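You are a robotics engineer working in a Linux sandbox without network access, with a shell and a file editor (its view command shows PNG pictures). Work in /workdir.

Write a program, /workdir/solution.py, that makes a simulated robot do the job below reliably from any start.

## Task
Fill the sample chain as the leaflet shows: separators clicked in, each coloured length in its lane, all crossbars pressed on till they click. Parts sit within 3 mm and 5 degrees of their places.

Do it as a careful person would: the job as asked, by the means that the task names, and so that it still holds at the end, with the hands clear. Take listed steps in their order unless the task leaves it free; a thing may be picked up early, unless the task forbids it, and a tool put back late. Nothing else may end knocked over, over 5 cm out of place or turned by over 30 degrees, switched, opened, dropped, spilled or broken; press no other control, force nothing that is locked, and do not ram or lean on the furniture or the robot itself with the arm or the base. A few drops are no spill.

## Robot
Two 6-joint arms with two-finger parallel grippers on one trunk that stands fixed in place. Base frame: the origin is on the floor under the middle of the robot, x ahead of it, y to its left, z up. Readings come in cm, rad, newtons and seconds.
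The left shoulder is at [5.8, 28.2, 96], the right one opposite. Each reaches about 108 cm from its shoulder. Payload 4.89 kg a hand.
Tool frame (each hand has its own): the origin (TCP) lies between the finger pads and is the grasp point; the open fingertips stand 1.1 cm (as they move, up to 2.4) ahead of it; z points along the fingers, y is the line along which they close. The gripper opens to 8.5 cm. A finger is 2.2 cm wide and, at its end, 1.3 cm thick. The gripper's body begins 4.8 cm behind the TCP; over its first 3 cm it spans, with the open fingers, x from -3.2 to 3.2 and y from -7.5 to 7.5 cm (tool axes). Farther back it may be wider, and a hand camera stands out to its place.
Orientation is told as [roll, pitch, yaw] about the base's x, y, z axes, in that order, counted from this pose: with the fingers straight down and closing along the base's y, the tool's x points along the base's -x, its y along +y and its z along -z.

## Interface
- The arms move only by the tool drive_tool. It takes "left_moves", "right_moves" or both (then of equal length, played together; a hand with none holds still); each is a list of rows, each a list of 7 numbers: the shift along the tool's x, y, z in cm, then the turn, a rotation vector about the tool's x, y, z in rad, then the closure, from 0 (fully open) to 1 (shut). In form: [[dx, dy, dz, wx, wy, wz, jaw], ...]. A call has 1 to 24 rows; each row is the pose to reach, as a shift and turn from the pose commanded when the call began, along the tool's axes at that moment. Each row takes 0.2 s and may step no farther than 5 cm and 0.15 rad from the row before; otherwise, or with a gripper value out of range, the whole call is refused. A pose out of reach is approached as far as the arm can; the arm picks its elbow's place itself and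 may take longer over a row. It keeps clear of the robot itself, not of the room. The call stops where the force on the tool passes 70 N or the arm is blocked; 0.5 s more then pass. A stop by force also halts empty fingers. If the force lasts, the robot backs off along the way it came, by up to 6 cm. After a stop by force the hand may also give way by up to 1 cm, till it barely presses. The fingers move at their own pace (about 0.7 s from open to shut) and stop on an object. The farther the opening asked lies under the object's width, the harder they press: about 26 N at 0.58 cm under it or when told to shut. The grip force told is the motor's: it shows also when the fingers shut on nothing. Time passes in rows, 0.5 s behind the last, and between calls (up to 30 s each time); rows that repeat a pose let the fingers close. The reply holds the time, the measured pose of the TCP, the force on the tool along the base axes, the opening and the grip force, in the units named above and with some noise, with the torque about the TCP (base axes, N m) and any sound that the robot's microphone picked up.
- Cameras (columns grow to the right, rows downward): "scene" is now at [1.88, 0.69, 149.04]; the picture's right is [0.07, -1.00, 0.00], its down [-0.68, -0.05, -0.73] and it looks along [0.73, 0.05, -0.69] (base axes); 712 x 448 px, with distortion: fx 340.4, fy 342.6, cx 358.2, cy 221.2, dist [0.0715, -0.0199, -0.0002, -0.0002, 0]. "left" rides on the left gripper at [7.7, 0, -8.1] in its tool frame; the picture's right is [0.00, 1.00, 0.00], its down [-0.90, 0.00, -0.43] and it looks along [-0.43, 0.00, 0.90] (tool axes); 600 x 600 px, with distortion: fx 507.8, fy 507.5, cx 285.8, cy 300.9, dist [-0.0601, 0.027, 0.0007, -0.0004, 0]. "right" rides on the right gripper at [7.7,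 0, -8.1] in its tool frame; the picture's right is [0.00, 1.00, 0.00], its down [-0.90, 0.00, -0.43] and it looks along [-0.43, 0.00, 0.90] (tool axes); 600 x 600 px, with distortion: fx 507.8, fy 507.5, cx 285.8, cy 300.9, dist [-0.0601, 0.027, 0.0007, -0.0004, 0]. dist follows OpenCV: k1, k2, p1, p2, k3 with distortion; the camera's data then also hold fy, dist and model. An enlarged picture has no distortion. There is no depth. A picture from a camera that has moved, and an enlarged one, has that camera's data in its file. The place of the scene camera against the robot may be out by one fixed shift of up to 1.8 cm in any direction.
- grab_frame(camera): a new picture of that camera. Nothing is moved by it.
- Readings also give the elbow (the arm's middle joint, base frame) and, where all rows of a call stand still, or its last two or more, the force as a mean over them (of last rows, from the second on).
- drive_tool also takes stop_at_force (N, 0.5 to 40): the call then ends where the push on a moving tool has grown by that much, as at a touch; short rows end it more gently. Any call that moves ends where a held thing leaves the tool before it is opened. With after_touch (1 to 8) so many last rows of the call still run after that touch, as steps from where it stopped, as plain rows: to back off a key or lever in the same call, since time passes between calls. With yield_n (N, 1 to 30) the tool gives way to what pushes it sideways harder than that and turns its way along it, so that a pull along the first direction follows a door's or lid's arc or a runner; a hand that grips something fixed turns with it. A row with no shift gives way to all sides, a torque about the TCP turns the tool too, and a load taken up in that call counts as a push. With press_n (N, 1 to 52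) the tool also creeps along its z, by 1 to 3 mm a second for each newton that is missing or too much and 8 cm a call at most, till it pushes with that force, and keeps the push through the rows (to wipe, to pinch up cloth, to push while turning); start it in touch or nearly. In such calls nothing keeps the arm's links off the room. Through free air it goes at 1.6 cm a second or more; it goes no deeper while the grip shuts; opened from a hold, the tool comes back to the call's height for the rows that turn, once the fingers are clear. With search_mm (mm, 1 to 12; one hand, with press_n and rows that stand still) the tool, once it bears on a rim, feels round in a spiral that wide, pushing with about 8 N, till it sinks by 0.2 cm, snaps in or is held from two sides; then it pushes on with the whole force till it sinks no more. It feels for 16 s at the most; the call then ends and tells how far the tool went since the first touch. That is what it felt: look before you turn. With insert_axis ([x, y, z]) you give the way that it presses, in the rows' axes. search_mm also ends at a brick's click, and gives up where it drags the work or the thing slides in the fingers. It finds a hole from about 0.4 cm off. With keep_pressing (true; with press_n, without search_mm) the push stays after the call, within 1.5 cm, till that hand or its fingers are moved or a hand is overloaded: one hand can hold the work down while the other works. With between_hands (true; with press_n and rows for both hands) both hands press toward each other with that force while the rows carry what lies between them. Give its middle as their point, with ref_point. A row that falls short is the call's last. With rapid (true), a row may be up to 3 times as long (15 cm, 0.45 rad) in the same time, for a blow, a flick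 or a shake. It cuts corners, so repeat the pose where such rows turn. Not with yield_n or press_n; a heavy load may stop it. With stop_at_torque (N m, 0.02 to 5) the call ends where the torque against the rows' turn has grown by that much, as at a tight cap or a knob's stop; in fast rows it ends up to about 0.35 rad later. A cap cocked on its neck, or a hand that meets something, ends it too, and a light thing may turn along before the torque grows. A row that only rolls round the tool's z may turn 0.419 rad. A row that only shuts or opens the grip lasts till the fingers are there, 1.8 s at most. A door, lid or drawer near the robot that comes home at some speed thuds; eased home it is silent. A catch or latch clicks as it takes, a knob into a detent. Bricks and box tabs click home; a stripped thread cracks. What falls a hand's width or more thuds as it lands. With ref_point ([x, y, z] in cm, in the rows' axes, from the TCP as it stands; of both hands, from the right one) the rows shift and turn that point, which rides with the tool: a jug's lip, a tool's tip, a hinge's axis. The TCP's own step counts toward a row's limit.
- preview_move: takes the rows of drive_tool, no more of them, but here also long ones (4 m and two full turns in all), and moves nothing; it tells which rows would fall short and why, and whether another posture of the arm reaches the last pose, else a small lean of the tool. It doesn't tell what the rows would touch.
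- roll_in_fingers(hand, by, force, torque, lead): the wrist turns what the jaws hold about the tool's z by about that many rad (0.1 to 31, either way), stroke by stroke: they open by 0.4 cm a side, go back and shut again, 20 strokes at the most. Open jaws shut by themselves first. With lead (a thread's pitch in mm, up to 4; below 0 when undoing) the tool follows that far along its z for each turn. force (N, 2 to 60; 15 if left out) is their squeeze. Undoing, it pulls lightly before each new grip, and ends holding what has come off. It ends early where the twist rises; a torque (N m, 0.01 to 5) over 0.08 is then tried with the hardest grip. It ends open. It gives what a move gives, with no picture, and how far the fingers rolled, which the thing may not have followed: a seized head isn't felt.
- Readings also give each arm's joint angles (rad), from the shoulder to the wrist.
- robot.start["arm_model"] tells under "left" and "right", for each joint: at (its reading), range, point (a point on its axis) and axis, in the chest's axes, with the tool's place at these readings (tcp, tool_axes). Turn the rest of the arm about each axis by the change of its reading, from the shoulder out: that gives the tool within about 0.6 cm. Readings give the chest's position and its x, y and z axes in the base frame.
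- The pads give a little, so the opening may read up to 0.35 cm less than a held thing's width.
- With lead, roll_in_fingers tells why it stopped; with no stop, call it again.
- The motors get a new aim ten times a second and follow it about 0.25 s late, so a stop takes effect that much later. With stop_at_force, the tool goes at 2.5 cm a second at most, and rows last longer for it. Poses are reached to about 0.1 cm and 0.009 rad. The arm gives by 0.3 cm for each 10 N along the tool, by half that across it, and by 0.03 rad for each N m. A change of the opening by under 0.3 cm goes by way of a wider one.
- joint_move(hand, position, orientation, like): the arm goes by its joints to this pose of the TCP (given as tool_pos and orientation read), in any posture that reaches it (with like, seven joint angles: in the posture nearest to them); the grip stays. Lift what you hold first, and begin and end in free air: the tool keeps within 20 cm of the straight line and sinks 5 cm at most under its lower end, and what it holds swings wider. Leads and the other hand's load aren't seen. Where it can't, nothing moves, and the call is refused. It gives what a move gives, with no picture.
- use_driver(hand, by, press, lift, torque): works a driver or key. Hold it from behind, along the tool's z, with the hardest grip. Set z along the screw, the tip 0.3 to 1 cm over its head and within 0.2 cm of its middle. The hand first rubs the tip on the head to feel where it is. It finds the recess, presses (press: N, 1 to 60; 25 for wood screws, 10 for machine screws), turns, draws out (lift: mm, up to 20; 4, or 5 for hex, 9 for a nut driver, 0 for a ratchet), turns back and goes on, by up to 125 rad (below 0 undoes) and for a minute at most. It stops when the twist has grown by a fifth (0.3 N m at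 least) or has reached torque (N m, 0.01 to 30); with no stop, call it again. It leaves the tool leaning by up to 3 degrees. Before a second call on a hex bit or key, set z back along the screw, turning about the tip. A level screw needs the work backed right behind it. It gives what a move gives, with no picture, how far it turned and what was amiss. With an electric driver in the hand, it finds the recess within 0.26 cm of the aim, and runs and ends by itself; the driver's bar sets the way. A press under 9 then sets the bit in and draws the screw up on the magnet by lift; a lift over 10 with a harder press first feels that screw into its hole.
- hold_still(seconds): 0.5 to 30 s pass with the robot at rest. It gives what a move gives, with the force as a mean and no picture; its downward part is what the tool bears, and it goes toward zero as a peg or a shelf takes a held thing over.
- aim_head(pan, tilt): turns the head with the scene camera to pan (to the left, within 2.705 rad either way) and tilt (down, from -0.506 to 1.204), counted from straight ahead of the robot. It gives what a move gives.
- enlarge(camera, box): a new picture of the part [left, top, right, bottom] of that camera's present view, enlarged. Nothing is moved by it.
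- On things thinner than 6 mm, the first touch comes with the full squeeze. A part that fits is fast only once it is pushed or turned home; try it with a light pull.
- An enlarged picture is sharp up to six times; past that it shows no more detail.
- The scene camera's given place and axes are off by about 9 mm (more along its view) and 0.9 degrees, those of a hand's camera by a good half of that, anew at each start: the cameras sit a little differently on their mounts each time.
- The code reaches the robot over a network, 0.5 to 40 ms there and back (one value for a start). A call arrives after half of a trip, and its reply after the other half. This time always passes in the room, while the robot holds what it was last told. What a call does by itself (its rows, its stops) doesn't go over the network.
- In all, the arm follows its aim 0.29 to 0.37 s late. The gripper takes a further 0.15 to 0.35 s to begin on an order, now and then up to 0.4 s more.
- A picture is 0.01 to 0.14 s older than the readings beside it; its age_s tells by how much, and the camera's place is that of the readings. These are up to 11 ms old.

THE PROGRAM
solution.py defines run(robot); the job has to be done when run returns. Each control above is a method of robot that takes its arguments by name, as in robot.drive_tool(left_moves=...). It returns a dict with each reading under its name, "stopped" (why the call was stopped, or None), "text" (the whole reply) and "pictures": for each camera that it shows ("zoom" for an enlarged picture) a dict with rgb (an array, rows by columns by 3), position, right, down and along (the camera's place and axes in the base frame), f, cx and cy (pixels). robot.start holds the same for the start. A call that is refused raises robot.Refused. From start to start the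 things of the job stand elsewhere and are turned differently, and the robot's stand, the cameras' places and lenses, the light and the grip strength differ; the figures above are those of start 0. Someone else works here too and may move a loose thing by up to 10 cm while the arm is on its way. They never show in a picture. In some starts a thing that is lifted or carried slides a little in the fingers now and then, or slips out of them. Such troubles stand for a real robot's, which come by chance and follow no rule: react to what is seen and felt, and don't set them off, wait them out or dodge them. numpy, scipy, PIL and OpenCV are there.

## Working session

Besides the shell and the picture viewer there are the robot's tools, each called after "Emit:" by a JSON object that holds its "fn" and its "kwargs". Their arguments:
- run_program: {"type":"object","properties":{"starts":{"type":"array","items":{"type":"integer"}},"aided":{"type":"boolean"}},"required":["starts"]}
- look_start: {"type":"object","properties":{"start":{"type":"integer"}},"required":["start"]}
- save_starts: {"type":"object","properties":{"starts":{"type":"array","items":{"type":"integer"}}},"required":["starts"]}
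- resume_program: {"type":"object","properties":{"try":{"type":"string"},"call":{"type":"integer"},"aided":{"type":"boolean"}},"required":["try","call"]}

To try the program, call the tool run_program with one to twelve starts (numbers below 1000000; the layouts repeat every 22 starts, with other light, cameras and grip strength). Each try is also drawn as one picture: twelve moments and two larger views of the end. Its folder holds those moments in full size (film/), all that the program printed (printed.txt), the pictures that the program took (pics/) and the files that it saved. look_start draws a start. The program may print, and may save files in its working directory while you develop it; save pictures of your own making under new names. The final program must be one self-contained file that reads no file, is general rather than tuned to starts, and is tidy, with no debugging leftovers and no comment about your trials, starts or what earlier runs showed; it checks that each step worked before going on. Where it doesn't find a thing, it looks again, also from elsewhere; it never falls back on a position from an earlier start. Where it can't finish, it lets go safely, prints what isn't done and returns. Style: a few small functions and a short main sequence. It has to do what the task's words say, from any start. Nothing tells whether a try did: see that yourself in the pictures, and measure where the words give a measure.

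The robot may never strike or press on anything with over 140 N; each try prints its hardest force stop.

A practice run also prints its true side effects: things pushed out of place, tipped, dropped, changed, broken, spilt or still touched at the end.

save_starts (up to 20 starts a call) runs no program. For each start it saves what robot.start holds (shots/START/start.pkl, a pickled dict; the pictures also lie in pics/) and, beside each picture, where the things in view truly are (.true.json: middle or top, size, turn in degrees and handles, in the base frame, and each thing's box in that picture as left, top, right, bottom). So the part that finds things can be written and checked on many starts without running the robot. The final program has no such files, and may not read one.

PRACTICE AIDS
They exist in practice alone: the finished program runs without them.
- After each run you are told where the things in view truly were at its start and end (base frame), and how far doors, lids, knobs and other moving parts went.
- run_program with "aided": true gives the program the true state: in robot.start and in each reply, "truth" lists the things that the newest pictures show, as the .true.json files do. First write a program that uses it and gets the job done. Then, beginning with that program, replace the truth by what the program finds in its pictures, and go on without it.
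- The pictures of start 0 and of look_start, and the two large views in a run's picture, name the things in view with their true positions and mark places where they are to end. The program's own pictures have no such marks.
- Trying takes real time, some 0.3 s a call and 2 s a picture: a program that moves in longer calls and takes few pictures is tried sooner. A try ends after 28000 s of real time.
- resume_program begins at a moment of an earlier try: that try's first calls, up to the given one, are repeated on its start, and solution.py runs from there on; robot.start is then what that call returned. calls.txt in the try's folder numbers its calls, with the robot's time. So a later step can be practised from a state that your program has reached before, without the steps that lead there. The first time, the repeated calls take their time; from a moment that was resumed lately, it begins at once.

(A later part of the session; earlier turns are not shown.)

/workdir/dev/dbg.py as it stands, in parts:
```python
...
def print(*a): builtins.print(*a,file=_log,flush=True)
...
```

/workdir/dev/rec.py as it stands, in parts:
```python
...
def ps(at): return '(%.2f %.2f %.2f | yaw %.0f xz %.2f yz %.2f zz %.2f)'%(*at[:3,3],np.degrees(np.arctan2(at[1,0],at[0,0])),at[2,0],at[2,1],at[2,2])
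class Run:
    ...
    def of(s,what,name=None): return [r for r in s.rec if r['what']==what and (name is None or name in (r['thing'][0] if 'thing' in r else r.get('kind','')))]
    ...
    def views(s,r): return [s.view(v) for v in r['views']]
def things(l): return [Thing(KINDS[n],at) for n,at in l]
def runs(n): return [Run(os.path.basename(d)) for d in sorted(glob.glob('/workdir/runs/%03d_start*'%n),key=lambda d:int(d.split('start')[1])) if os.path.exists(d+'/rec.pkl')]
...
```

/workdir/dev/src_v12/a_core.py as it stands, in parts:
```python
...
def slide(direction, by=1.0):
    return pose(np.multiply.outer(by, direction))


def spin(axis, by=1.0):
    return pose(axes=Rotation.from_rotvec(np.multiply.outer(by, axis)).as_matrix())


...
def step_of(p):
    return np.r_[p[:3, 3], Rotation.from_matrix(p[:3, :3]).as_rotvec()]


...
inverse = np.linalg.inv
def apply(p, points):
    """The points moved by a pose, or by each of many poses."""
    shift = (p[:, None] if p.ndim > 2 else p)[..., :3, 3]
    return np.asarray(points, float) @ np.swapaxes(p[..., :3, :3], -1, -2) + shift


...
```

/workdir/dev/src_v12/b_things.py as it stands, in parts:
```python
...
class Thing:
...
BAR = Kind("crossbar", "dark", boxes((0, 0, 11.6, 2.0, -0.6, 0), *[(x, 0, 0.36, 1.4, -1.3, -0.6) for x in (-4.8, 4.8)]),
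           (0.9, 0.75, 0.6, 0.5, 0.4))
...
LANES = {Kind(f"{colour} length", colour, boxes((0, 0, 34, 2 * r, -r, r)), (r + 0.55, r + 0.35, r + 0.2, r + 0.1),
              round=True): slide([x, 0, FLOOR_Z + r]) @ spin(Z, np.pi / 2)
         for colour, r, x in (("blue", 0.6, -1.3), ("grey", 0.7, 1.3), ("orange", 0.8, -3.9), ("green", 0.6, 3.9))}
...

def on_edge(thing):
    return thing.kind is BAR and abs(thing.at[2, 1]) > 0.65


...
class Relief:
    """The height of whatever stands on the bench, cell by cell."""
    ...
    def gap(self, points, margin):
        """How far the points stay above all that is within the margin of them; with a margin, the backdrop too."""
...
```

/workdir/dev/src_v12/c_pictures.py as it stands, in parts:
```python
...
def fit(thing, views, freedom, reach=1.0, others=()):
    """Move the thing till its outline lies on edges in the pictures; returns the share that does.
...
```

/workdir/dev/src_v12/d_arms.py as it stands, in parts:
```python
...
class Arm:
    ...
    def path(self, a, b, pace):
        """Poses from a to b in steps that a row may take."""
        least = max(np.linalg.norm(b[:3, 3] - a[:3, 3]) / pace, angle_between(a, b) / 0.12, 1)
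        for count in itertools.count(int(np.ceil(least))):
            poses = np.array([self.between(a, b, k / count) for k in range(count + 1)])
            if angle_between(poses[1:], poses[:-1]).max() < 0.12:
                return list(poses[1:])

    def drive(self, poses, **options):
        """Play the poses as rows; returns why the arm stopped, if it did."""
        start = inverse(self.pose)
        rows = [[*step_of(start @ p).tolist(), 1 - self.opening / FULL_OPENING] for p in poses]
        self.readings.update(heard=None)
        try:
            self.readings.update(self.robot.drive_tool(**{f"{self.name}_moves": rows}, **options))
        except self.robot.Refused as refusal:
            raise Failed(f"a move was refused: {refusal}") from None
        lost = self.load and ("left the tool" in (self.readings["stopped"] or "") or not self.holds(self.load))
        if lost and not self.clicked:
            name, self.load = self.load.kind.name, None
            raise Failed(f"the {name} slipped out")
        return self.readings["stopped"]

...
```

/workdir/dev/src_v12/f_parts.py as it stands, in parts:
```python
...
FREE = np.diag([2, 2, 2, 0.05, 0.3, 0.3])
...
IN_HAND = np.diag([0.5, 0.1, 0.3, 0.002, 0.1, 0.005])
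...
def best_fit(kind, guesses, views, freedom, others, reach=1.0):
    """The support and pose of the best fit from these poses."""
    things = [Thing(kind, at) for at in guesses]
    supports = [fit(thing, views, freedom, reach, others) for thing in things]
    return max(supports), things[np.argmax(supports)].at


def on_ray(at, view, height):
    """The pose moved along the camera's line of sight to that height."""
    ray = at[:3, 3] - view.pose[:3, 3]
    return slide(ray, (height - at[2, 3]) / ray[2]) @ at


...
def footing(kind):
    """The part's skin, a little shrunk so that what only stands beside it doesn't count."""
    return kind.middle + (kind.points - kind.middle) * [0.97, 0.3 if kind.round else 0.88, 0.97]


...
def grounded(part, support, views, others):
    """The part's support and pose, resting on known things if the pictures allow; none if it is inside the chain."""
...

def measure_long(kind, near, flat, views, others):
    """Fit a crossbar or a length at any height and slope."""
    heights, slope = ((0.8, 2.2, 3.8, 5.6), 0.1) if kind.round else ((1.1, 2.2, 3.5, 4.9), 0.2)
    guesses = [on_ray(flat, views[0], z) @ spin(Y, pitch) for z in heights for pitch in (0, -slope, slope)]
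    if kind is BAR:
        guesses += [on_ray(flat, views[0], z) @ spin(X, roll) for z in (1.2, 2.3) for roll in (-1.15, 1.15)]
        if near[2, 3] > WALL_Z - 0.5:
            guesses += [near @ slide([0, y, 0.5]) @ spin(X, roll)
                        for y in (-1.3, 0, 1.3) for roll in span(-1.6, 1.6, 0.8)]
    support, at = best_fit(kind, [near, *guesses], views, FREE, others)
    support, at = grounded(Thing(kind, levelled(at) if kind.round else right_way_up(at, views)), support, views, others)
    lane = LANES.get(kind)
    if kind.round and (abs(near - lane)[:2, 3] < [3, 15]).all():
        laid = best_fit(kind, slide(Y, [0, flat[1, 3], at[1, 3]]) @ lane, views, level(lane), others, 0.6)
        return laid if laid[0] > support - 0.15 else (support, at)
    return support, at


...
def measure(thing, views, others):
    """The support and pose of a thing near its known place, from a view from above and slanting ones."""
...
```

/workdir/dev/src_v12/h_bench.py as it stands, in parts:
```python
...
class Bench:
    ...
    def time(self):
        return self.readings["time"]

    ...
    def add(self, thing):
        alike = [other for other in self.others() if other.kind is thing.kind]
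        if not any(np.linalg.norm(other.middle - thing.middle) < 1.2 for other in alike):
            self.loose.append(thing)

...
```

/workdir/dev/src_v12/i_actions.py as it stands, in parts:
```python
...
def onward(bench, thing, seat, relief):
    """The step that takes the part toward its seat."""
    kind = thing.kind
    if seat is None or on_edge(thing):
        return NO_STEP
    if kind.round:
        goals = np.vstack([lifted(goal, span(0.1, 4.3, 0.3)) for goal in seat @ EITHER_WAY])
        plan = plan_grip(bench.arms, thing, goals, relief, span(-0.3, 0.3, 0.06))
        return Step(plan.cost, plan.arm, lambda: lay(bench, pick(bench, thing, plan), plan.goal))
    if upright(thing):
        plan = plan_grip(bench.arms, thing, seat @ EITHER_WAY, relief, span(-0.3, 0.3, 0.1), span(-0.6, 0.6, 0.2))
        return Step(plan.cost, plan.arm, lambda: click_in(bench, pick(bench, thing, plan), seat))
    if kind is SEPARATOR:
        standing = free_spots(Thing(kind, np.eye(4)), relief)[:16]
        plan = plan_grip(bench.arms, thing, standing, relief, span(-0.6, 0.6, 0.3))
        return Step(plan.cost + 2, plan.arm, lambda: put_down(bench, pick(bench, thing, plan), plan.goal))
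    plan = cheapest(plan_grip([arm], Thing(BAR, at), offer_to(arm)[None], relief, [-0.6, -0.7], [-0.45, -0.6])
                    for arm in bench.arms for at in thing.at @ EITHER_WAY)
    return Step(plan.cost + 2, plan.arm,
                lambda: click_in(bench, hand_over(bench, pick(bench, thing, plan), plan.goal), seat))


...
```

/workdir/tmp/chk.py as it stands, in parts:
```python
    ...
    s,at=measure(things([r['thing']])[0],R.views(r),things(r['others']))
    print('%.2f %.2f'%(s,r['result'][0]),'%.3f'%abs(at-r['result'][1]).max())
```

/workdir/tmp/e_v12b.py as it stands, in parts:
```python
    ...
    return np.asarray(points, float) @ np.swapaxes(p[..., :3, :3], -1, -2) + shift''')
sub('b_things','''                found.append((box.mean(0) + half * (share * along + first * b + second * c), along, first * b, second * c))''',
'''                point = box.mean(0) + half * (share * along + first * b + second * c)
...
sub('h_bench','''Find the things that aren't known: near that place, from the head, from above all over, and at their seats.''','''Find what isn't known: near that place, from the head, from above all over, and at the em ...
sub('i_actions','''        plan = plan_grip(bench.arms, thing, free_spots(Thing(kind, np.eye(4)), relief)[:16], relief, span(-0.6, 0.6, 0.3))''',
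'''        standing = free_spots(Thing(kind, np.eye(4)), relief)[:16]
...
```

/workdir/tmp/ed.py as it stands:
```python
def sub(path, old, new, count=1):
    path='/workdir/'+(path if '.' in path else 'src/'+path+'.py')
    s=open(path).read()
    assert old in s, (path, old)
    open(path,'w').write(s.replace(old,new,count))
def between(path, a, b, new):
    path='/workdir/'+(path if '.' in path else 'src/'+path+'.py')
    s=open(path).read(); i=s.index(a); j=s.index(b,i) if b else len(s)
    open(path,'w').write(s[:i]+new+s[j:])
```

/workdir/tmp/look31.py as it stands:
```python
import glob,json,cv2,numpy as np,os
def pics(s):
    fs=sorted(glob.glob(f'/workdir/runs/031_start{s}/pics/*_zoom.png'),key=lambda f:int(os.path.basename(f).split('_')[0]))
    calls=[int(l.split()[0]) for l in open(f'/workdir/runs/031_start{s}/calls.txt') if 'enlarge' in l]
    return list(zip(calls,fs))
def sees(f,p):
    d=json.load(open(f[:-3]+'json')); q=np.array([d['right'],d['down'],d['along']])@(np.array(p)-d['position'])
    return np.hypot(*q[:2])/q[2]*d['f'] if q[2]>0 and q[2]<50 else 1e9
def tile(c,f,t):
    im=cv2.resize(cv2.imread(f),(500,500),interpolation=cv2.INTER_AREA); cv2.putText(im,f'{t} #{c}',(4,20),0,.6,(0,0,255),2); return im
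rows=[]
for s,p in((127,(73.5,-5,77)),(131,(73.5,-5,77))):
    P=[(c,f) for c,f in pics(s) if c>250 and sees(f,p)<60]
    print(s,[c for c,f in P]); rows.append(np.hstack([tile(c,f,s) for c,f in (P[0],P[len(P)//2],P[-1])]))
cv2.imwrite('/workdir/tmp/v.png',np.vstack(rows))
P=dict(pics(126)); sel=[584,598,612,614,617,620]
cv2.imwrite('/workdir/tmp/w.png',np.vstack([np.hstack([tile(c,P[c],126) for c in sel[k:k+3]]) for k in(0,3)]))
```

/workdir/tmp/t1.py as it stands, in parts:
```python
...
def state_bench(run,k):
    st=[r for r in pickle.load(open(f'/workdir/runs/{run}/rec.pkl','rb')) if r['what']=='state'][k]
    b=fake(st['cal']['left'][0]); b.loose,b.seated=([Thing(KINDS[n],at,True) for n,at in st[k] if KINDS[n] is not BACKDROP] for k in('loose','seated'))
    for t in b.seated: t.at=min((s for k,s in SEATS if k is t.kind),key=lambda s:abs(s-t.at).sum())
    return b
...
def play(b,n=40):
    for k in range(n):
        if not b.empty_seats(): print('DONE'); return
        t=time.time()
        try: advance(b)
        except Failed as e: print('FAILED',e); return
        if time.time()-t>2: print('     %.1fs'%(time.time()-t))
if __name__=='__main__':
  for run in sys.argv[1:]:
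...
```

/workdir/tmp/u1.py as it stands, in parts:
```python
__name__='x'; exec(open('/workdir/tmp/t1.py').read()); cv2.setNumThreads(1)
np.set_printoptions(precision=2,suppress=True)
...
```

View /workdir/tmp/v.png

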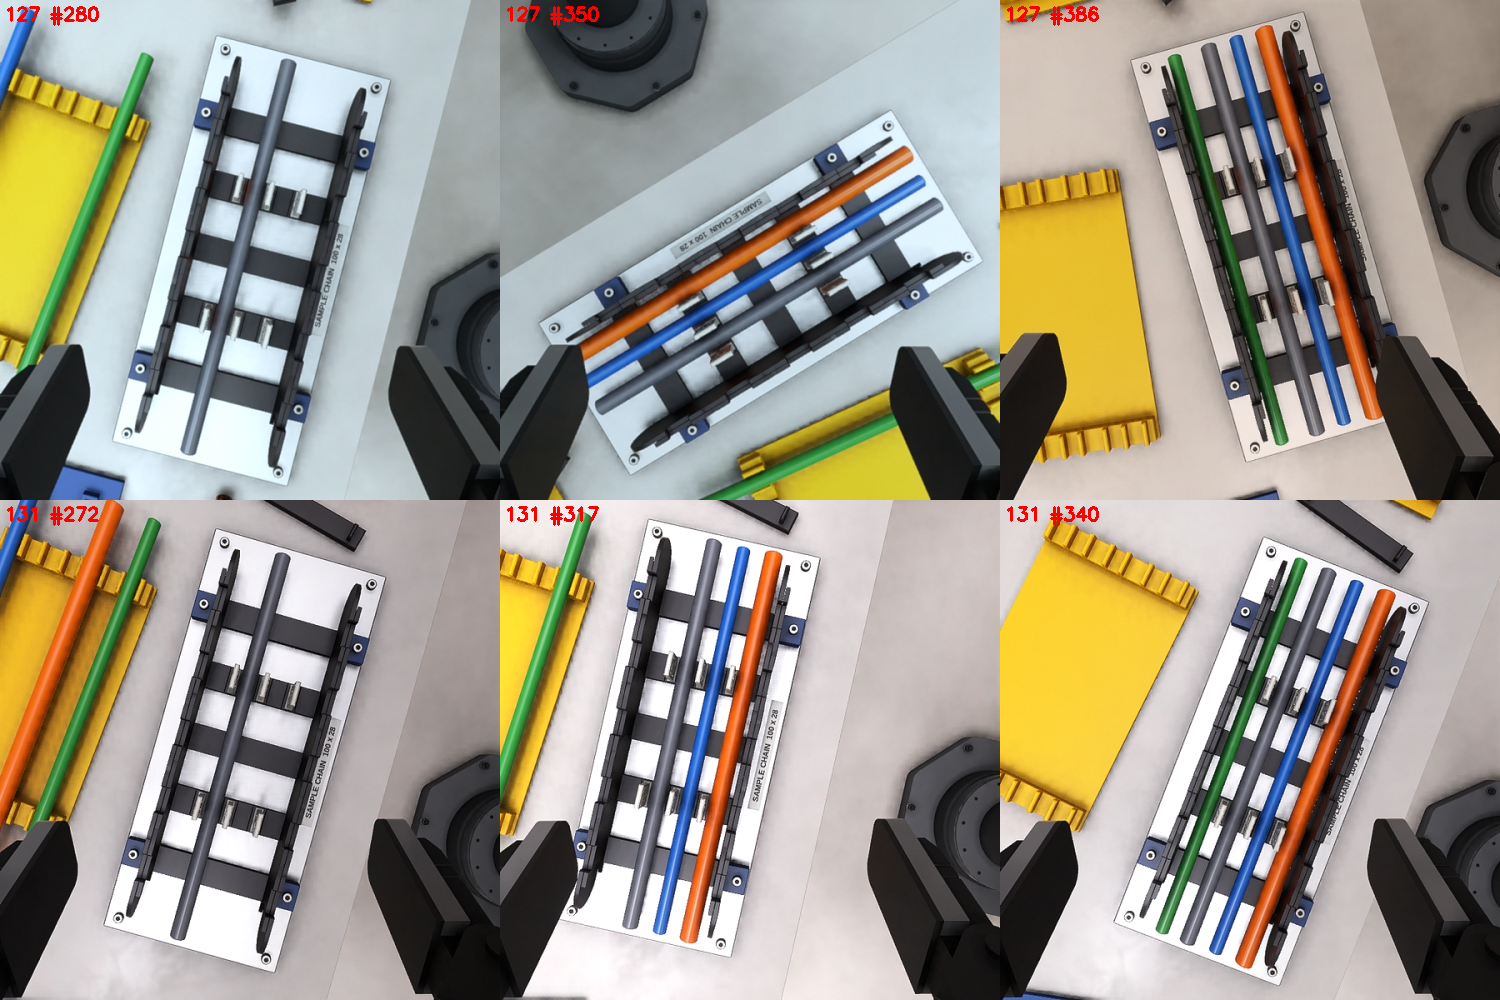

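View /workdir/tmp/w.png

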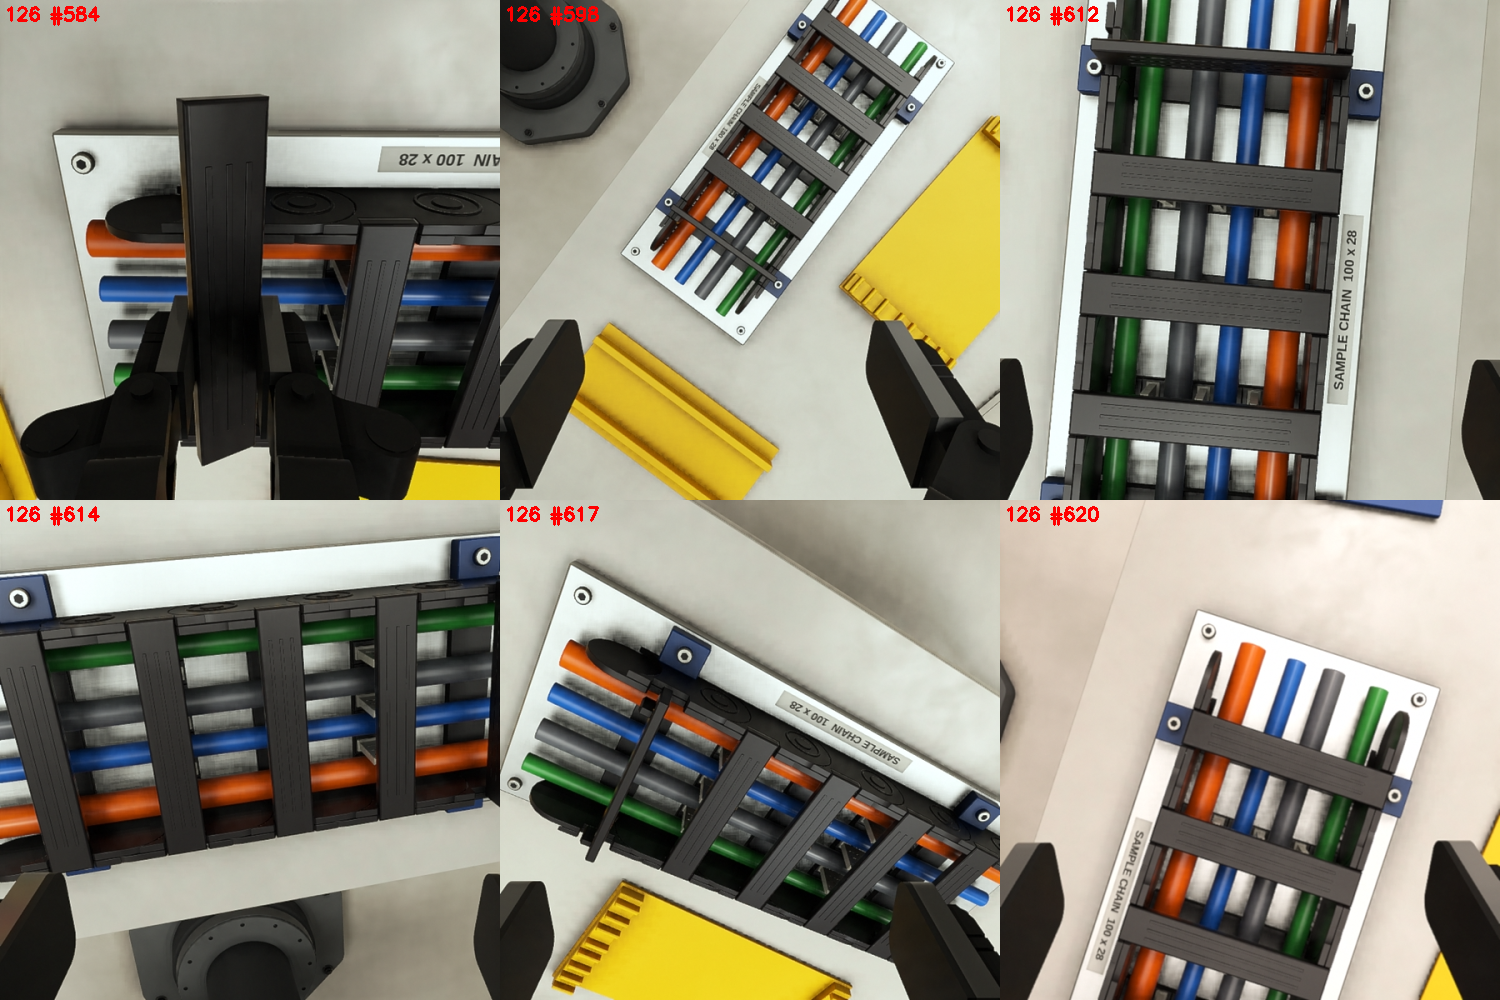

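```bash
cd /workdir; grep -n "crossbar" runs/026_start104/log.txt | grep -v "find crossbar" | head -40 | cut -c1-260; echo; n=$(grep -n "seated 14" runs/026_start104/log.txt | head -1 | cut -d: -f1); sed -n "${n},+22p" runs/026_start104/log.txt | cut -c1-330; awk '{print $1,$2,$4}' runs/031_start126/calls.txt | sed -n '535,562p' | tr '\n' ';' | sed 's/drive_tool/d/g; s/enlarge/E/g'
```

```text
54: #104 measure r crossbar sup 0.74 (11.74 -41.51 1.27 | yaw 173 xz -0.00 yz 0.00 zz 1.00) moved 0.85 4.5s
56: #111 measure r crossbar sup 0.83 (-9.12 -35.87 1.27 | yaw 106 xz -0.00 yz -0.00 zz 1.00) moved 0.70 4.5s
58: #119 measure r crossbar sup 0.85 (-8.79 -22.43 1.27 | yaw 122 xz -0.00 yz 0.00 zz 1.00) moved 0.75 4.3s
60: #126 measure r crossbar sup 0.78 (25.37 -33.64 1.27 | yaw 70 xz 0.00 yz 0.00 zz 1.00) moved 8.80 4.5s
62: #133 measure r crossbar sup 0.82 (19.96 -28.11 1.05 | yaw 91 xz -0.00 yz 0.94 zz 0.35) moved 6.83 4.4s
145:#404 t881 real 1261 cpu 171 rss 234 ADVANCE crossbar [ 0.  -5.6  5. ] seated 10
146:  #406 pick fit crossbar sup 1.00 step [ 0.01  0.01  0.    0.    0.   -0.  ]
147: #406 PICK right crossbar cost 0.32 open 3.4 toolz [-0.2   0.03 -0.98] held [0.93 0.   1.9 ] -> (0.00 -5.60 5.00 | yaw 180 xz 0.00 yz 0.00 zz 1.00) bite 0.90 from (11.73 -41.52 1.27 | yaw 172 xz -0.00 yz 0.00 zz 1.00) tooly [ 0.13  0.99 -0.  ]
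149:  #415 gauge fit crossbar sup 0.81 step [-0.01 -0.03 -0.12  0.    0.05 -0.  ]
151:#423 t917 real 1287 cpu 173 rss 234 ADVANCE crossbar [0.  5.6 5. ] seated 11
152:  #428 pick fit crossbar sup 0.95 step [ 0.06  0.1  -0.   -0.   -0.    0.  ]
153: #428 PICK left crossbar cost 0.37 open 3.4 toolz [ 0.11 -0.17 -0.98] held [-0.93 -0.    1.9 ] -> (0.00 5.60 5.00 | yaw 180 xz 0.00 yz 0.00 zz 1.00) bite 0.90 from (-8.90 -22.43 1.27 | yaw 122 xz -0.00 yz 0.00 zz 1.00) tooly [ 0.85  0.53 -0.  ]
155:  #437 gauge fit crossbar sup 0.39 step [ 0.   -0.03  0.02 -0.   -0.02 -0.  ]
157:#445 t956 real 1320 cpu 175 rss 234 ADVANCE crossbar [0. 0. 5.] seated 12
158:  #449 pick fit crossbar sup 0.90 step [-0.02 -0.03 -0.    0.   -0.    0.  ]
159: #449 PICK right crossbar cost 0.14 open 3.4 toolz [ 0. -0. -1.] held [0.  0.  1.5] -> (0.00 0.00 5.00 | yaw 180 xz 0.00 yz 0.00 zz 1.00) bite 0.90 from (-9.08 -35.88 1.27 | yaw 106 xz -0.00 yz -0.00 zz 1.00) tooly [0.96 0.27 0.  ]
161:  #458 gauge fit crossbar sup 0.76 step [ 0.05 -0.01  0.01  0.    0.01  0.  ]
163:#466 t992 real 1347 cpu 176 rss 234 ADVANCE crossbar [ 0.  11.2  5. ] seated 13
164: #474 measure r crossbar sup 0.88 (25.43 -33.56 1.27 | yaw 70 xz -0.00 yz 0.00 zz 1.00) moved 0.11 4.4s
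165:#474 t1008 real 1368 cpu 182 rss 234 ADVANCE crossbar [ 0.  11.2  5. ] seated 13
166:  #476 pick fit crossbar sup 0.95 step [ 0.02  0.04 -0.    0.    0.   -0.  ]
167: #476 PICK right crossbar cost 1.00 open 3.4 toolz [ 0.07  0.19 -0.98] held [-0.93  0.    1.9 ] -> (0.00 11.20 5.00 | yaw 0 xz 0.00 yz 0.00 zz 1.00) bite 0.90 from (25.40 -33.53 1.27 | yaw 70 xz -0.00 yz 0.00 zz 1.00) tooly [-0.94  0.34  0.  ]
169:  #484 gauge fit crossbar sup 0.33 step [-0.03  0.02  0.    0.   -0.01 -0.  ]
171:#492 t1042 real 1392 cpu 183 rss 234 ADVANCE crossbar [  0.  -11.2   5. ] seated 14
172: #499 measure r crossbar sup 0.80 (19.94 -28.17 1.15 | yaw 91 xz 0.00 yz 0.93 zz 0.38) moved 0.11 4.5s
173:#499 t1057 real 1413 cpu 188 rss 234 ADVANCE crossbar [  0.  -11.2   5. ] seated 14
174: #499 DRAG right crossbar at (19.29 -28.18 4.35 | yaw 180 xz 0.00 yz 0.00 zz -1.00) by [-2.2  -0.04  0.  ]
176:#505 t1077 real 1422 cpu 189 rss 234 ADVANCE crossbar [  0.  -11.2   5. ] seated 14
177: #512 measure r crossbar sup 0.68 (18.89 -28.20 1.27 | yaw 91 xz -0.00 yz 0.00 zz 1.00) moved 0.19 4.5s
178:#512 t1092 real 1440 cpu 194 rss 234 ADVANCE crossbar [  0.  -11.2   5. ] seated 14
179:  #514 pick fit crossbar sup 0.68 step [-0.06 -0.02 -0.    0.    0.   -0.  ]
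180: #514 PICK right crossbar cost 0.48 open 3.4 toolz [-0. -0. -1.] held [1.   0.   1.65] -> (0.00 -11.20 5.00 | yaw 180 xz 0.00 yz 0.00 zz 1.00) bite 0.75 from (18.91 -28.27 1.27 | yaw 91 xz -0.00 yz 0.00 zz 1.00) tooly [ 1.    0.02 -0.  ]
183:  #524 gauge fit crossbar sup 0.74 step [ 0.08 -0.05 -0.08 -0.   -0.03 -0.  ]
184:Trying again: the crossbar slipped out.
193: #547 measure r crossbar sup 0.08 (-2.77 -11.62 4.35 | yaw 49 xz -0.25 yz 0.09 zz -0.96) moved 6.36 3.0s
195: #555 measure r crossbar sup 0.11 (-3.14 -1.21 4.99 | yaw 56 xz -0.00 yz -0.00 zz -1.00) moved 7.47 2.5s
197: #563 measure l crossbar sup 0.18 (-0.82 5.09 4.99 | yaw 49 xz 0.00 yz -0.00 zz -1.00) moved 10.83 3.1s
199: #571 measure l crossbar sup 0.18 (-2.94 10.24 4.95 | yaw 164 xz 0.17 yz 0.43 zz -0.89) moved 9.64 3.4s
202: #592 measure l crossbar sup 0.00 (-13.63 14.54 0.30 | yaw 175 xz 0.00 yz -0.35 zz -0.94) moved 2.50 3.8s
204: #599 measure l crossbar sup 0.03 (-15.06 4.81 0.79 | yaw 90 xz 0.00 yz 0.90 zz -0.43) moved 1.21 3.8s

#492 t1042 real 1392 cpu 183 rss 234 ADVANCE crossbar [  0.  -11.2   5. ] seated 14
 #499 measure r crossbar sup 0.80 (19.94 -28.17 1.15 | yaw 91 xz 0.00 yz 0.93 zz 0.38) moved 0.11 4.5s
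#499 t1057 real 1413 cpu 188 rss 234 ADVANCE crossbar [  0.  -11.2   5. ] seated 14
 #499 DRAG right crossbar at (19.29 -28.18 4.35 | yaw 180 xz 0.00 yz 0.00 zz -1.00) by [-2.2  -0.04  0.  ]
   #502 t1070 r {'stop_at_force': 2} at [ 19.23 -28.27   4.52] load None F [0.1 0.  0.3] w 0.0 None stopped in row 11 (right hand): the force on the tool changed by as much as was asked; the commanded pose now 
#505 t1077 real 1422 cpu 189 rss 234 ADVANCE crossbar [  0.  -11.2   5. ] seated 14
 #512 measure r crossbar sup 0.68 (18.89 -28.20 1.27 | yaw 91 xz -0.00 yz 0.00 zz 1.00) moved 0.19 4.5s
#512 t1092 real 1440 cpu 194 rss 234 ADVANCE crossbar [  0.  -11.2   5. ] seated 14
  #514 pick fit crossbar sup 0.68 step [-0.06 -0.02 -0.    0.    0.   -0.  ]
 #514 PICK right crossbar cost 0.48 open 3.4 toolz [-0. -0. -1.] held [1.   0.   1.65] -> (0.00 -11.20 5.00 | yaw 180 xz 0.00 yz 0.00 zz 1.00) bite 0.75 from (18.91 -28.27 1.27 | yaw 91 xz -0.00 yz 0.00 zz 1.00) tooly [ 1.    0.02 -0.  ]
   #520 t1110 r {'stop_at_force': 1.5} at [ 18.97 -29.29   2.91] load None F [-0.3  0.5  1.3] w 3.44 None stopped in row 4 (right hand): the force on the tool changed by as much as was asked; the commanded pose now l
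   #521 grip w 2.00 f 33 tool [ 18.96 -29.32   3.02] held [ 1.05 -0.02  1.75]
  #524 gauge fit crossbar sup 0.74 step [ 0.08 -0.05 -0.08 -0.   -0.03 -0.  ]
Trying again: the crossbar slipped out.
 #530 let_go
#536 find crossbar x1
  candidate 0.03 (0.70 8.70 1.30 | yaw 83 xz 0.00 yz 0.00 zz 1.00)
  candidate 0.02 (2.80 5.70 1.30 | yaw 119 xz 0.00 yz 0.00 zz 1.00)
  candidate 0.01 (-2.90 13.50 1.30 | yaw 133 xz 0.00 yz 0.00 zz 1.00)
  candidate 0.01 (-2.60 4.80 1.30 | yaw 50 xz 0.00 yz 0.00 zz 1.00)
#540 find crossbar x1
  candidate 0.20 (-8.30 -12.30 1.30 | yaw 92 xz 0.00 yz 0.00 zz 1.00)
 #547 measure r crossbar sup 0.08 (-2.77 -11.62 4.35 | yaw 49 xz -0.25 yz 0.09 zz -0.96) moved 6.36 3.0s
535 1180.7 d;536 1181.5 d;537 1182.5 d;538 1188.3 d;539 1189.5 d;540 1190.8 d;541 1196.6 d;542 1196.6 E;543 1199.4 d;544 1199.4 E;545 1203.1 d;546 1206.6 d;547 1206.6 E;548 1214.3 d;549 1217.0 d;550 1219.4 d;551 1220.5 d;552 1224.4 d;553 1226.2 d;554 1231.7 d;555 1231.7 E;556 1234.7 d;557 1234.7 E;558 1238.6 d;559 1242.0 d;560 1242.0 E;561 1252.0 d;562 1252.0 E;
```

```bash
cd /workdir; cat > tmp/look32.py <<'EOF'
exec(open('/workdir/tmp/look31.py').read().split('rows=[]')[0])
P=pics(126); sel=[(c,f) for c,f in P if 470<c<=584]; print([c for c,f in sel]); sel=sel[-8:]
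cv2.imwrite('/workdir/tmp/w.png',np.vstack([np.hstack([tile(c,f,126) for c,f in sel[k:k+4]]) for k in(0,4)]))
EOF
python3 tmp/look32.py
```

```text
[476, 485, 497, 506, 517, 519, 522, 524, 533, 542, 544, 547, 555, 557, 560, 562, 572, 584]
```

View /workdir/tmp/w.png

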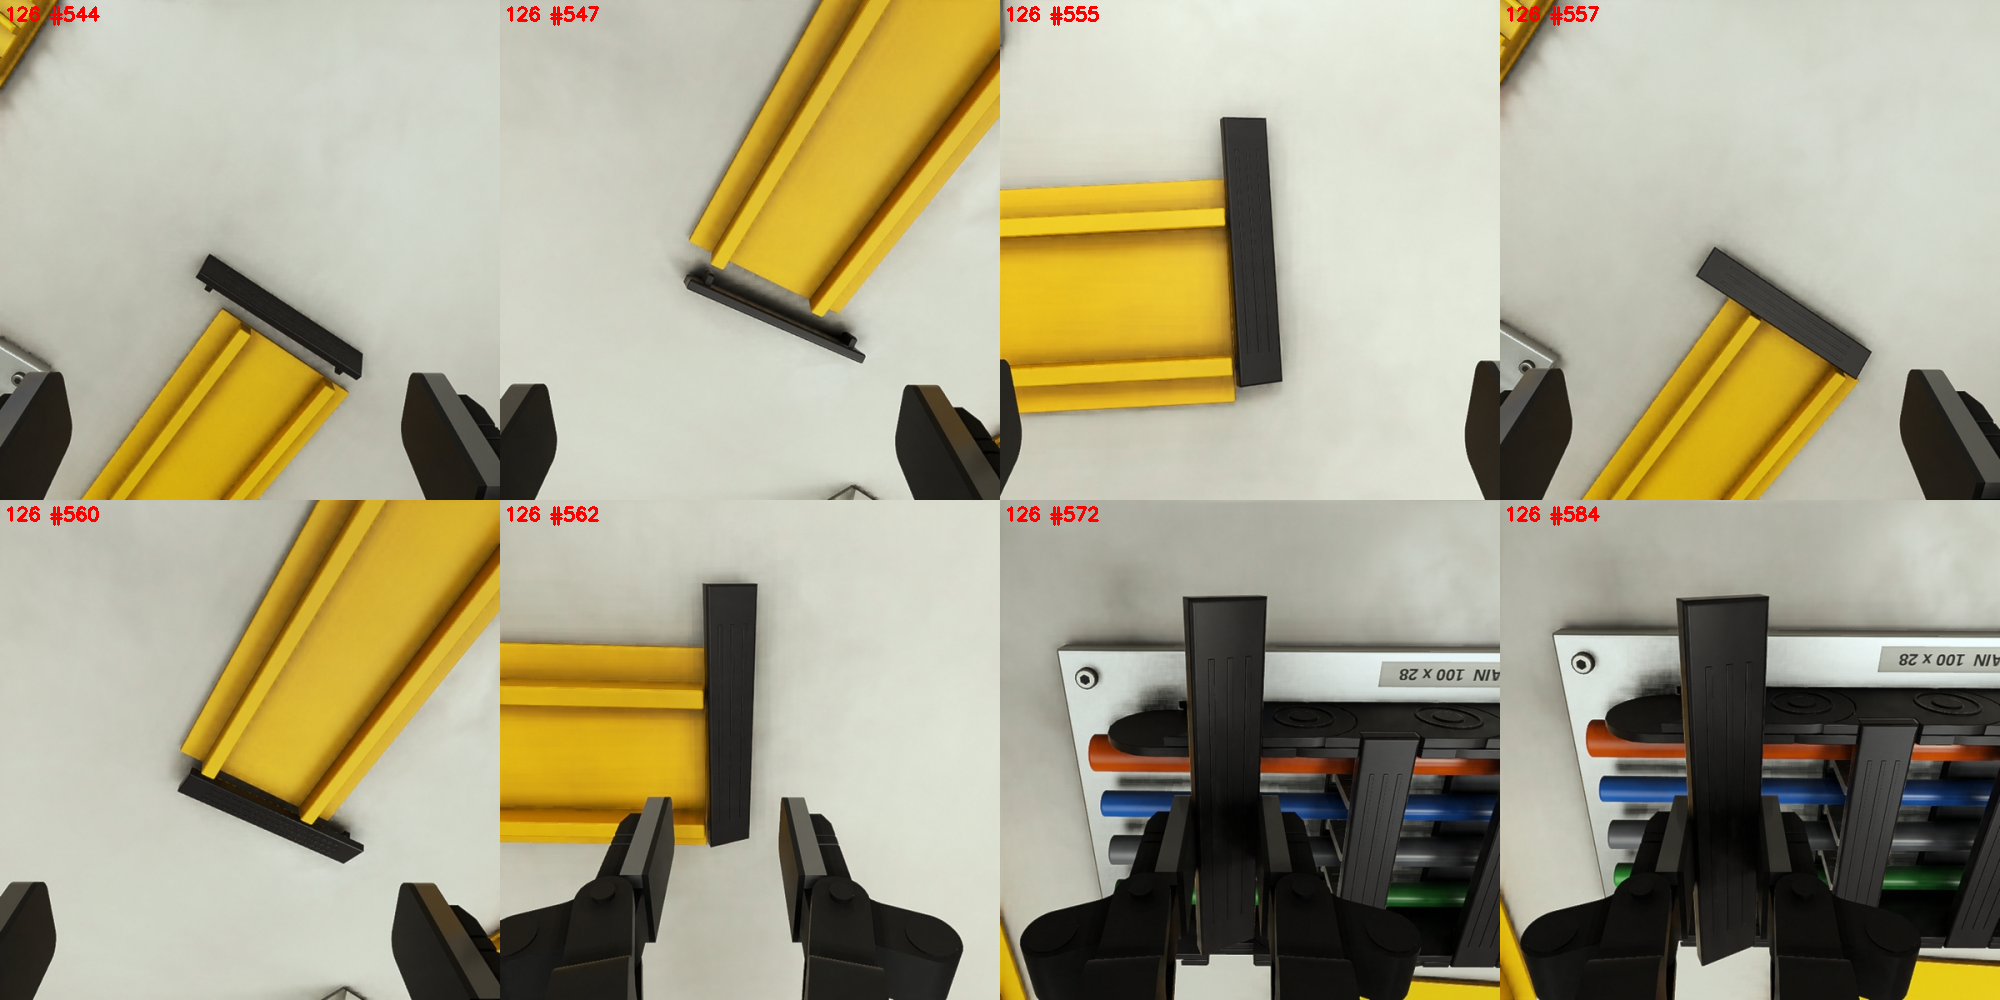

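```bash
cd /workdir; cat > tmp/roll1.py <<'EOF'
exec(open('/workdir/dev/rec.py').read())
R=Run('026_start104')
r=[r for r in R.of('measure','crossbar') if r['n']==512][0]; views=R.views(r); others=things(r['others']); flat=r['result'][1]
ims=[]
for roll in (-.8,-.55,-.3,0,.3,.55,.8):
    for z in (1.3,1.8):
        t=Thing(BAR,on_ray(flat,views[0],z)@spin(X,roll)); s=fit(t,views,FREE,1.0,others); g=grounded(t,s,views,others)
        print(roll,z,'%.2f'%s,ps(t.at),'| grounded %.2f'%g[0],ps(g[1]),'gap %.2f'%Relief(others).gap(apply(t.at,footing(BAR)),0))
r=[r for r in R.of('gauge') if r['n']==524][0]; v=R.views(r); at=r['thing'][1]
for roll in (-.7,-.5,-.3,0,.3,.5,.7):
    t=Thing(BAR,at@slide(Z,-.3)@spin(X,roll)@slide(Z,.3)); print('hand',roll,'%.2f'%fit(t,v,IN_HAND,0.6),step_of(inverse(at)@t.at))
EOF
OMP_NUM_THREADS=1 timeout 250 python3 tmp/roll1.py
```

```text
-0.8 1.3 0.47 (18.77 -28.20 0.74 | yaw 91 xz -0.01 yz -0.70 zz 0.71) | grounded 0.67 (18.89 -28.20 1.27 | yaw 91 xz -0.00 yz 0.00 zz 1.00) gap -0.62
-0.8 1.8 0.47 (18.77 -28.20 0.74 | yaw 91 xz -0.01 yz -0.70 zz 0.71) | grounded 0.67 (18.89 -28.20 1.27 | yaw 91 xz -0.00 yz 0.00 zz 1.00) gap -0.62
-0.55 1.3 0.55 (18.74 -28.20 1.01 | yaw 91 xz -0.01 yz -0.49 zz 0.87) | grounded 0.50 (18.80 -28.20 1.39 | yaw 91 xz -0.00 yz -0.27 zz 0.96) gap -0.42
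-0.55 1.8 0.56 (18.74 -28.20 1.01 | yaw 91 xz -0.01 yz -0.49 zz 0.87) | grounded 0.50 (18.80 -28.20 1.39 | yaw 91 xz -0.00 yz -0.27 zz 0.96) gap -0.42
-0.3 1.3 0.58 (18.76 -28.21 1.08 | yaw 91 xz -0.00 yz -0.26 zz 0.96) | grounded 0.67 (18.89 -28.20 1.27 | yaw 91 xz -0.00 yz 0.00 zz 1.00) gap -0.32
-0.3 1.8 0.58 (18.76 -28.21 1.08 | yaw 91 xz -0.00 yz -0.26 zz 0.96) | grounded 0.67 (18.89 -28.20 1.27 | yaw 91 xz -0.00 yz 0.00 zz 1.00) gap -0.33
0 1.3 0.70 (18.88 -28.21 1.17 | yaw 91 xz -0.00 yz 0.04 zz 1.00) | grounded 0.66 (18.89 -28.20 1.27 | yaw 91 xz -0.00 yz 0.00 zz 1.00) gap -0.13
0 1.8 0.69 (18.88 -28.21 1.17 | yaw 91 xz -0.00 yz 0.04 zz 1.00) | grounded 0.67 (18.89 -28.20 1.27 | yaw 91 xz -0.00 yz 0.00 zz 1.00) gap -0.13
0.3 1.3 0.77 (19.01 -28.20 1.40 | yaw 91 xz -0.00 yz 0.38 zz 0.92) | grounded 0.67 (18.89 -28.20 1.27 | yaw 91 xz -0.00 yz 0.00 zz 1.00) gap -0.02
0.3 1.8 0.75 (19.02 -28.20 1.40 | yaw 91 xz -0.00 yz 0.39 zz 0.92) | grounded 0.67 (18.89 -28.20 1.27 | yaw 91 xz -0.00 yz 0.00 zz 1.00) gap -0.02
0.55 1.3 0.77 (19.05 -28.21 1.39 | yaw 91 xz 0.01 yz 0.47 zz 0.88) | grounded 0.67 (18.89 -28.20 1.27 | yaw 91 xz -0.00 yz 0.00 zz 1.00) gap -0.04
0.55 1.8 0.78 (19.05 -28.21 1.39 | yaw 91 xz 0.01 yz 0.47 zz 0.88) | grounded 0.67 (18.89 -28.20 1.27 | yaw 91 xz -0.00 yz 0.00 zz 1.00) gap -0.04
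0.8 1.3 0.55 (19.19 -28.19 1.62 | yaw 91 xz 0.00 yz 0.68 zz 0.73) | grounded 0.67 (18.89 -28.20 1.27 | yaw 91 xz -0.00 yz 0.00 zz 1.00) gap 0.27
0.8 1.8 0.54 (19.19 -28.19 1.63 | yaw 91 xz -0.00 yz 0.68 zz 0.73) | grounded 0.68 (18.89 -28.20 1.27 | yaw 91 xz -0.00 yz 0.00 zz 1.00) gap 0.28
hand -0.7 0.37 [ 0.09  0.25  0.01 -0.7   0.02 -0.01]
hand -0.5 0.51 [ 0.08  0.13 -0.08 -0.5   0.02 -0.  ]
hand -0.3 0.63 [ 0.07  0.03 -0.13 -0.3   0.01 -0.  ]
hand 0 0.74 [ 0.08 -0.05 -0.08 -0.   -0.03 -0.  ]
hand 0.3 0.71 [ 0.09 -0.13 -0.06  0.3  -0.02 -0.  ]
hand 0.5 0.70 [ 0.09 -0.15 -0.06  0.5  -0.05 -0.01]
hand 0.7 0.48 [ 0.09 -0.14 -0.09  0.7  -0.04 -0.02]
```

```bash
cd /workdir; cat > tmp/roll2.py <<'EOF'
exec(open('/workdir/dev/rec.py').read())
cv2.setNumThreads(1)
out=[]
for n in map(int,sys.argv[1:]):
  for R in runs(n):
    if not R.ok: continue
    for r in R.of('measure','crossbar'):
        s,at=r['result']
        if s<0.45 or abs(at[2,1])>0.65 or r['n']>600: continue
        views=R.views(r); others=things(r['others'])
        s2,a2=best_fit(BAR,at@spin(X,[-0.45,0.45]),views,FREE,others)
        out.append((s2-s,R.name,r['n'],s,ps(at),s2,ps(a2),Relief(others).gap(apply(a2,footing(BAR)),0),abs(at[2,1]),abs(a2[2,1])))
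print(len(out),'measures; already rolled >0.2:',[(o[1],o[2],o[4]) for o in out if o[8]>0.2])
for o in sorted([o for o in out if o[9]>0.2],reverse=True)[:9]: print('%+.2f %s #%d %.2f %s -> %.2f %s gap %.2f'%o[:8])
EOF
export OMP_NUM_THREADS=1; (timeout 170 python3 tmp/roll2.py 26 > tmp/a.txt 2>&1 &  timeout 170 python3 tmp/roll2.py 23 > tmp/b.txt 2>&1; wait); cat tmp/a.txt tmp/b.txt
```

```text
62 measures; already rolled >0.2: []
+0.11 026_start104 #512 0.68 (18.89 -28.20 1.27 | yaw 91 xz -0.00 yz 0.00 zz 1.00) -> 0.79 (19.03 -28.20 1.38 | yaw 91 xz -0.00 yz 0.42 zz 0.91) gap -0.03
-0.00 026_start108 #112 0.62 (-9.50 -5.67 1.27 | yaw 90 xz 0.00 yz 0.00 zz 1.00) -> 0.61 (-9.57 -5.67 1.62 | yaw 90 xz -0.00 yz -0.36 zz 0.93) gap 0.20
-0.02 026_start104 #104 0.74 (11.74 -41.51 1.27 | yaw 173 xz -0.00 yz 0.00 zz 1.00) -> 0.71 (11.72 -41.59 1.13 | yaw 172 xz -0.01 yz -0.35 zz 0.94) gap -0.30
-0.05 026_start101 #113 0.77 (8.25 -31.10 2.39 | yaw 82 xz -0.00 yz 0.00 zz 1.00) -> 0.72 (8.11 -31.09 2.33 | yaw 82 xz 0.01 yz -0.39 zz 0.92) gap -0.39
-0.06 026_start107 #142 0.60 (0.90 -8.28 2.27 | yaw 93 xz -0.00 yz 0.00 zz 1.00) -> 0.54 (1.03 -8.28 2.37 | yaw 93 xz 0.01 yz 0.40 zz 0.92) gap -0.18
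-0.07 026_start108 #105 0.83 (16.41 -19.01 1.27 | yaw 101 xz 0.00 yz 0.00 zz 1.00) -> 0.76 (16.53 -18.98 1.46 | yaw 102 xz -0.00 yz 0.37 zz 0.93) gap 0.05
-0.07 026_start102 #93 0.79 (-3.92 -44.84 -0.01 | yaw 26 xz 0.00 yz -0.00 zz -1.00) -> 0.72 (-3.90 -44.91 0.12 | yaw 26 xz 0.01 yz 0.35 zz -0.94) gap -0.26
-0.08 026_start100 #113 0.79 (19.61 -32.77 1.50 | yaw 141 xz 0.05 yz -0.00 zz 1.00) -> 0.71 (19.53 -32.89 1.59 | yaw 141 xz 0.05 yz -0.35 zz 0.94) gap -0.05
-0.10 026_start102 #121 0.83 (6.42 -32.49 2.40 | yaw 96 xz -0.00 yz 0.00 zz 1.00) -> 0.73 (6.56 -32.46 2.57 | yaw 96 xz -0.01 yz 0.37 zz 0.93) gap -0.11
63 measures; already rolled >0.2: [('023_start63', 138, '(15.59 -22.07 2.12 | yaw 41 xz -0.16 yz -0.26 zz 0.95)')]
+0.19 023_start60 #515 0.67 (18.74 -28.30 1.27 | yaw 91 xz -0.00 yz 0.00 zz 1.00) -> 0.86 (18.89 -28.30 1.40 | yaw 91 xz -0.00 yz 0.43 zz 0.91) gap -0.01
-0.02 023_start45 #120 0.65 (21.60 -37.12 2.39 | yaw 72 xz -0.00 yz 0.00 zz 1.00) -> 0.62 (21.47 -37.07 2.36 | yaw 73 xz 0.00 yz -0.39 zz 0.92) gap -0.33
-0.03 023_start62 #389 0.81 (2.99 -21.91 1.27 | yaw 0 xz 0.00 yz -0.00 zz 1.00) -> 0.77 (2.98 -21.77 1.46 | yaw 0 xz 0.01 yz -0.37 zz 0.93) gap -0.02
-0.05 023_start61 #122 0.67 (-4.06 -33.55 2.39 | yaw 89 xz 0.05 yz 0.00 zz 1.00) -> 0.63 (-3.94 -33.51 2.42 | yaw 89 xz 0.02 yz 0.38 zz 0.92) gap -0.26
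-0.06 023_start61 #108 0.72 (-9.00 -33.93 1.27 | yaw 86 xz 0.00 yz -0.00 zz 1.00) -> 0.66 (-9.14 -33.94 1.41 | yaw 86 xz 0.01 yz -0.37 zz 0.93) gap -0.06
-0.06 023_start45 #106 0.83 (21.44 -20.14 1.27 | yaw 29 xz -0.00 yz 0.00 zz 1.00) -> 0.76 (21.50 -20.26 1.47 | yaw 29 xz -0.00 yz 0.38 zz 0.93) gap 0.04
-0.07 023_start62 #134 0.86 (16.69 -37.02 2.20 | yaw 88 xz 0.19 yz 0.00 zz 0.98) -> 0.79 (16.82 -37.06 2.41 | yaw 88 xz 0.19 yz 0.36 zz 0.91) gap 0.01
-0.08 023_start58 #560 0.88 (25.58 -42.79 1.27 | yaw 137 xz -0.00 yz 0.00 zz 1.00) -> 0.80 (25.66 -42.67 1.49 | yaw 137 xz -0.01 yz 0.37 zz 0.93) gap 0.02
-0.08 023_start52 #138 0.69 (14.00 -29.86 2.40 | yaw 89 xz 0.00 yz 0.00 zz 1.00) -> 0.61 (14.16 -29.86 2.57 | yaw 89 xz -0.00 yz 0.37 zz 0.93) gap -0.11
```

```bash
cd /workdir; cat > tmp/e_v13.py <<'EOF'
import sys; sys.path.insert(0,'/workdir/tmp')
from ed import *
sub('b_things','''def on_edge(thing):
    return thing.kind is BAR and abs(thing.at[2, 1]) > 0.65
''','''def leaning(thing):
    return thing.kind is BAR and abs(thing.at[2, 1]) > 0.3


def on_edge(thing):
    return leaning(thing) and abs(thing.at[2, 1]) > 0.65
''')
sub('f_parts','''def measure_long(''','''def with_lean(at, support, views, others):
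    """A crossbar's pose, rolled about its length if the pictures show it leaning on something."""
    rolled_support, rolled = best_fit(BAR, at @ spin(X, [-0.45, 0.45]), views, FREE, others)
    leans = leaning(Thing(BAR, rolled)) and not leaning(Thing(BAR, at))
    return rolled if leans and rolled_support > support + 0.04 else at


def measure_long(''')
sub('f_parts','''    lane = LANES.get(kind)
    if kind.round and (abs(near''','''    if kind is BAR:
        return support, with_lean(at, support, views, others)
    lane = LANES[kind]
    if (abs(near''')
sub('i_actions','if seat is None or on_edge(thing):','if seat is None or leaning(thing):')
EOF
python3 tmp/e_v13.py; diff <(cat dev/src_v12/*.py) <(cat src/*.py); cat > tmp/t13.py <<'EOF'
src=open('/workdir/tmp/t1.py').read().split("if __name__")[0]; exec(src)
for run,n in (('026_start104',512),('023_start60',515)):
    R=Run(run); r=[r for r in R.of('measure','crossbar') if r['n']==n][0]
    s,at=measure(things([r['thing']])[0],R.views(r),things(r['others'])); print(run,s,ps(at))
    k=[x['n'] for x in R.of('state')].index(n); b=state_bench(run,k)
    next(t for t in b.loose if t.kind is BAR).at=at; t=time.time(); play(b,5); print(time.time()-t)
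R=Run('026_start99'); seen=set()
for r in R.of('measure'):
    n=r['thing'][0]
    if n in seen or n not in('blue length','crossbar'): continue
    seen.add(n); s,at=measure(things([r['thing']])[0],R.views(r),things(r['others'])); print(n,'%.2f %.2f'%(s,r['result'][0]),'%.3f'%abs(at-r['result'][1]).max())
EOF
OMP_NUM_THREADS=1 timeout 200 python3 tmp/t13.py
```

```text
223a224,227
> def leaning(thing):
>     return thing.kind is BAR and abs(thing.at[2, 1]) > 0.3
> 
> 
225c229
<     return thing.kind is BAR and abs(thing.at[2, 1]) > 0.65
---
>     return leaning(thing) and abs(thing.at[2, 1]) > 0.65
860a865,871
> def with_lean(at, support, views, others):
>     """A crossbar's pose, rolled about its length if the pictures show it leaning on something."""
>     rolled_support, rolled = best_fit(BAR, at @ spin(X, [-0.45, 0.45]), views, FREE, others)
>     leans = leaning(Thing(BAR, rolled)) and not leaning(Thing(BAR, at))
>     return rolled if leans and rolled_support > support + 0.04 else at
> 
> 
872,873c883,886
<     lane = LANES.get(kind)
<     if kind.round and (abs(near - lane)[:2, 3] < [3, 15]).all():
---
>     if kind is BAR:
>         return support, with_lean(at, support, views, others)
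>     lane = LANES[kind]
>     if (abs(near - lane)[:2, 3] < [3, 15]).all():
1474c1487
<     if seat is None or on_edge(thing):
---
>     if seat is None or leaning(thing):
Traceback (most recent call last):
  File "/workdir/tmp/t13.py", line 3, in <module>
    R=Run(run); r=[r for r in R.of('measure','crossbar') if r['n']==n][0]
      ^^^
NameError: name 'Run' is not defined. Did you mean: 'run'?
```

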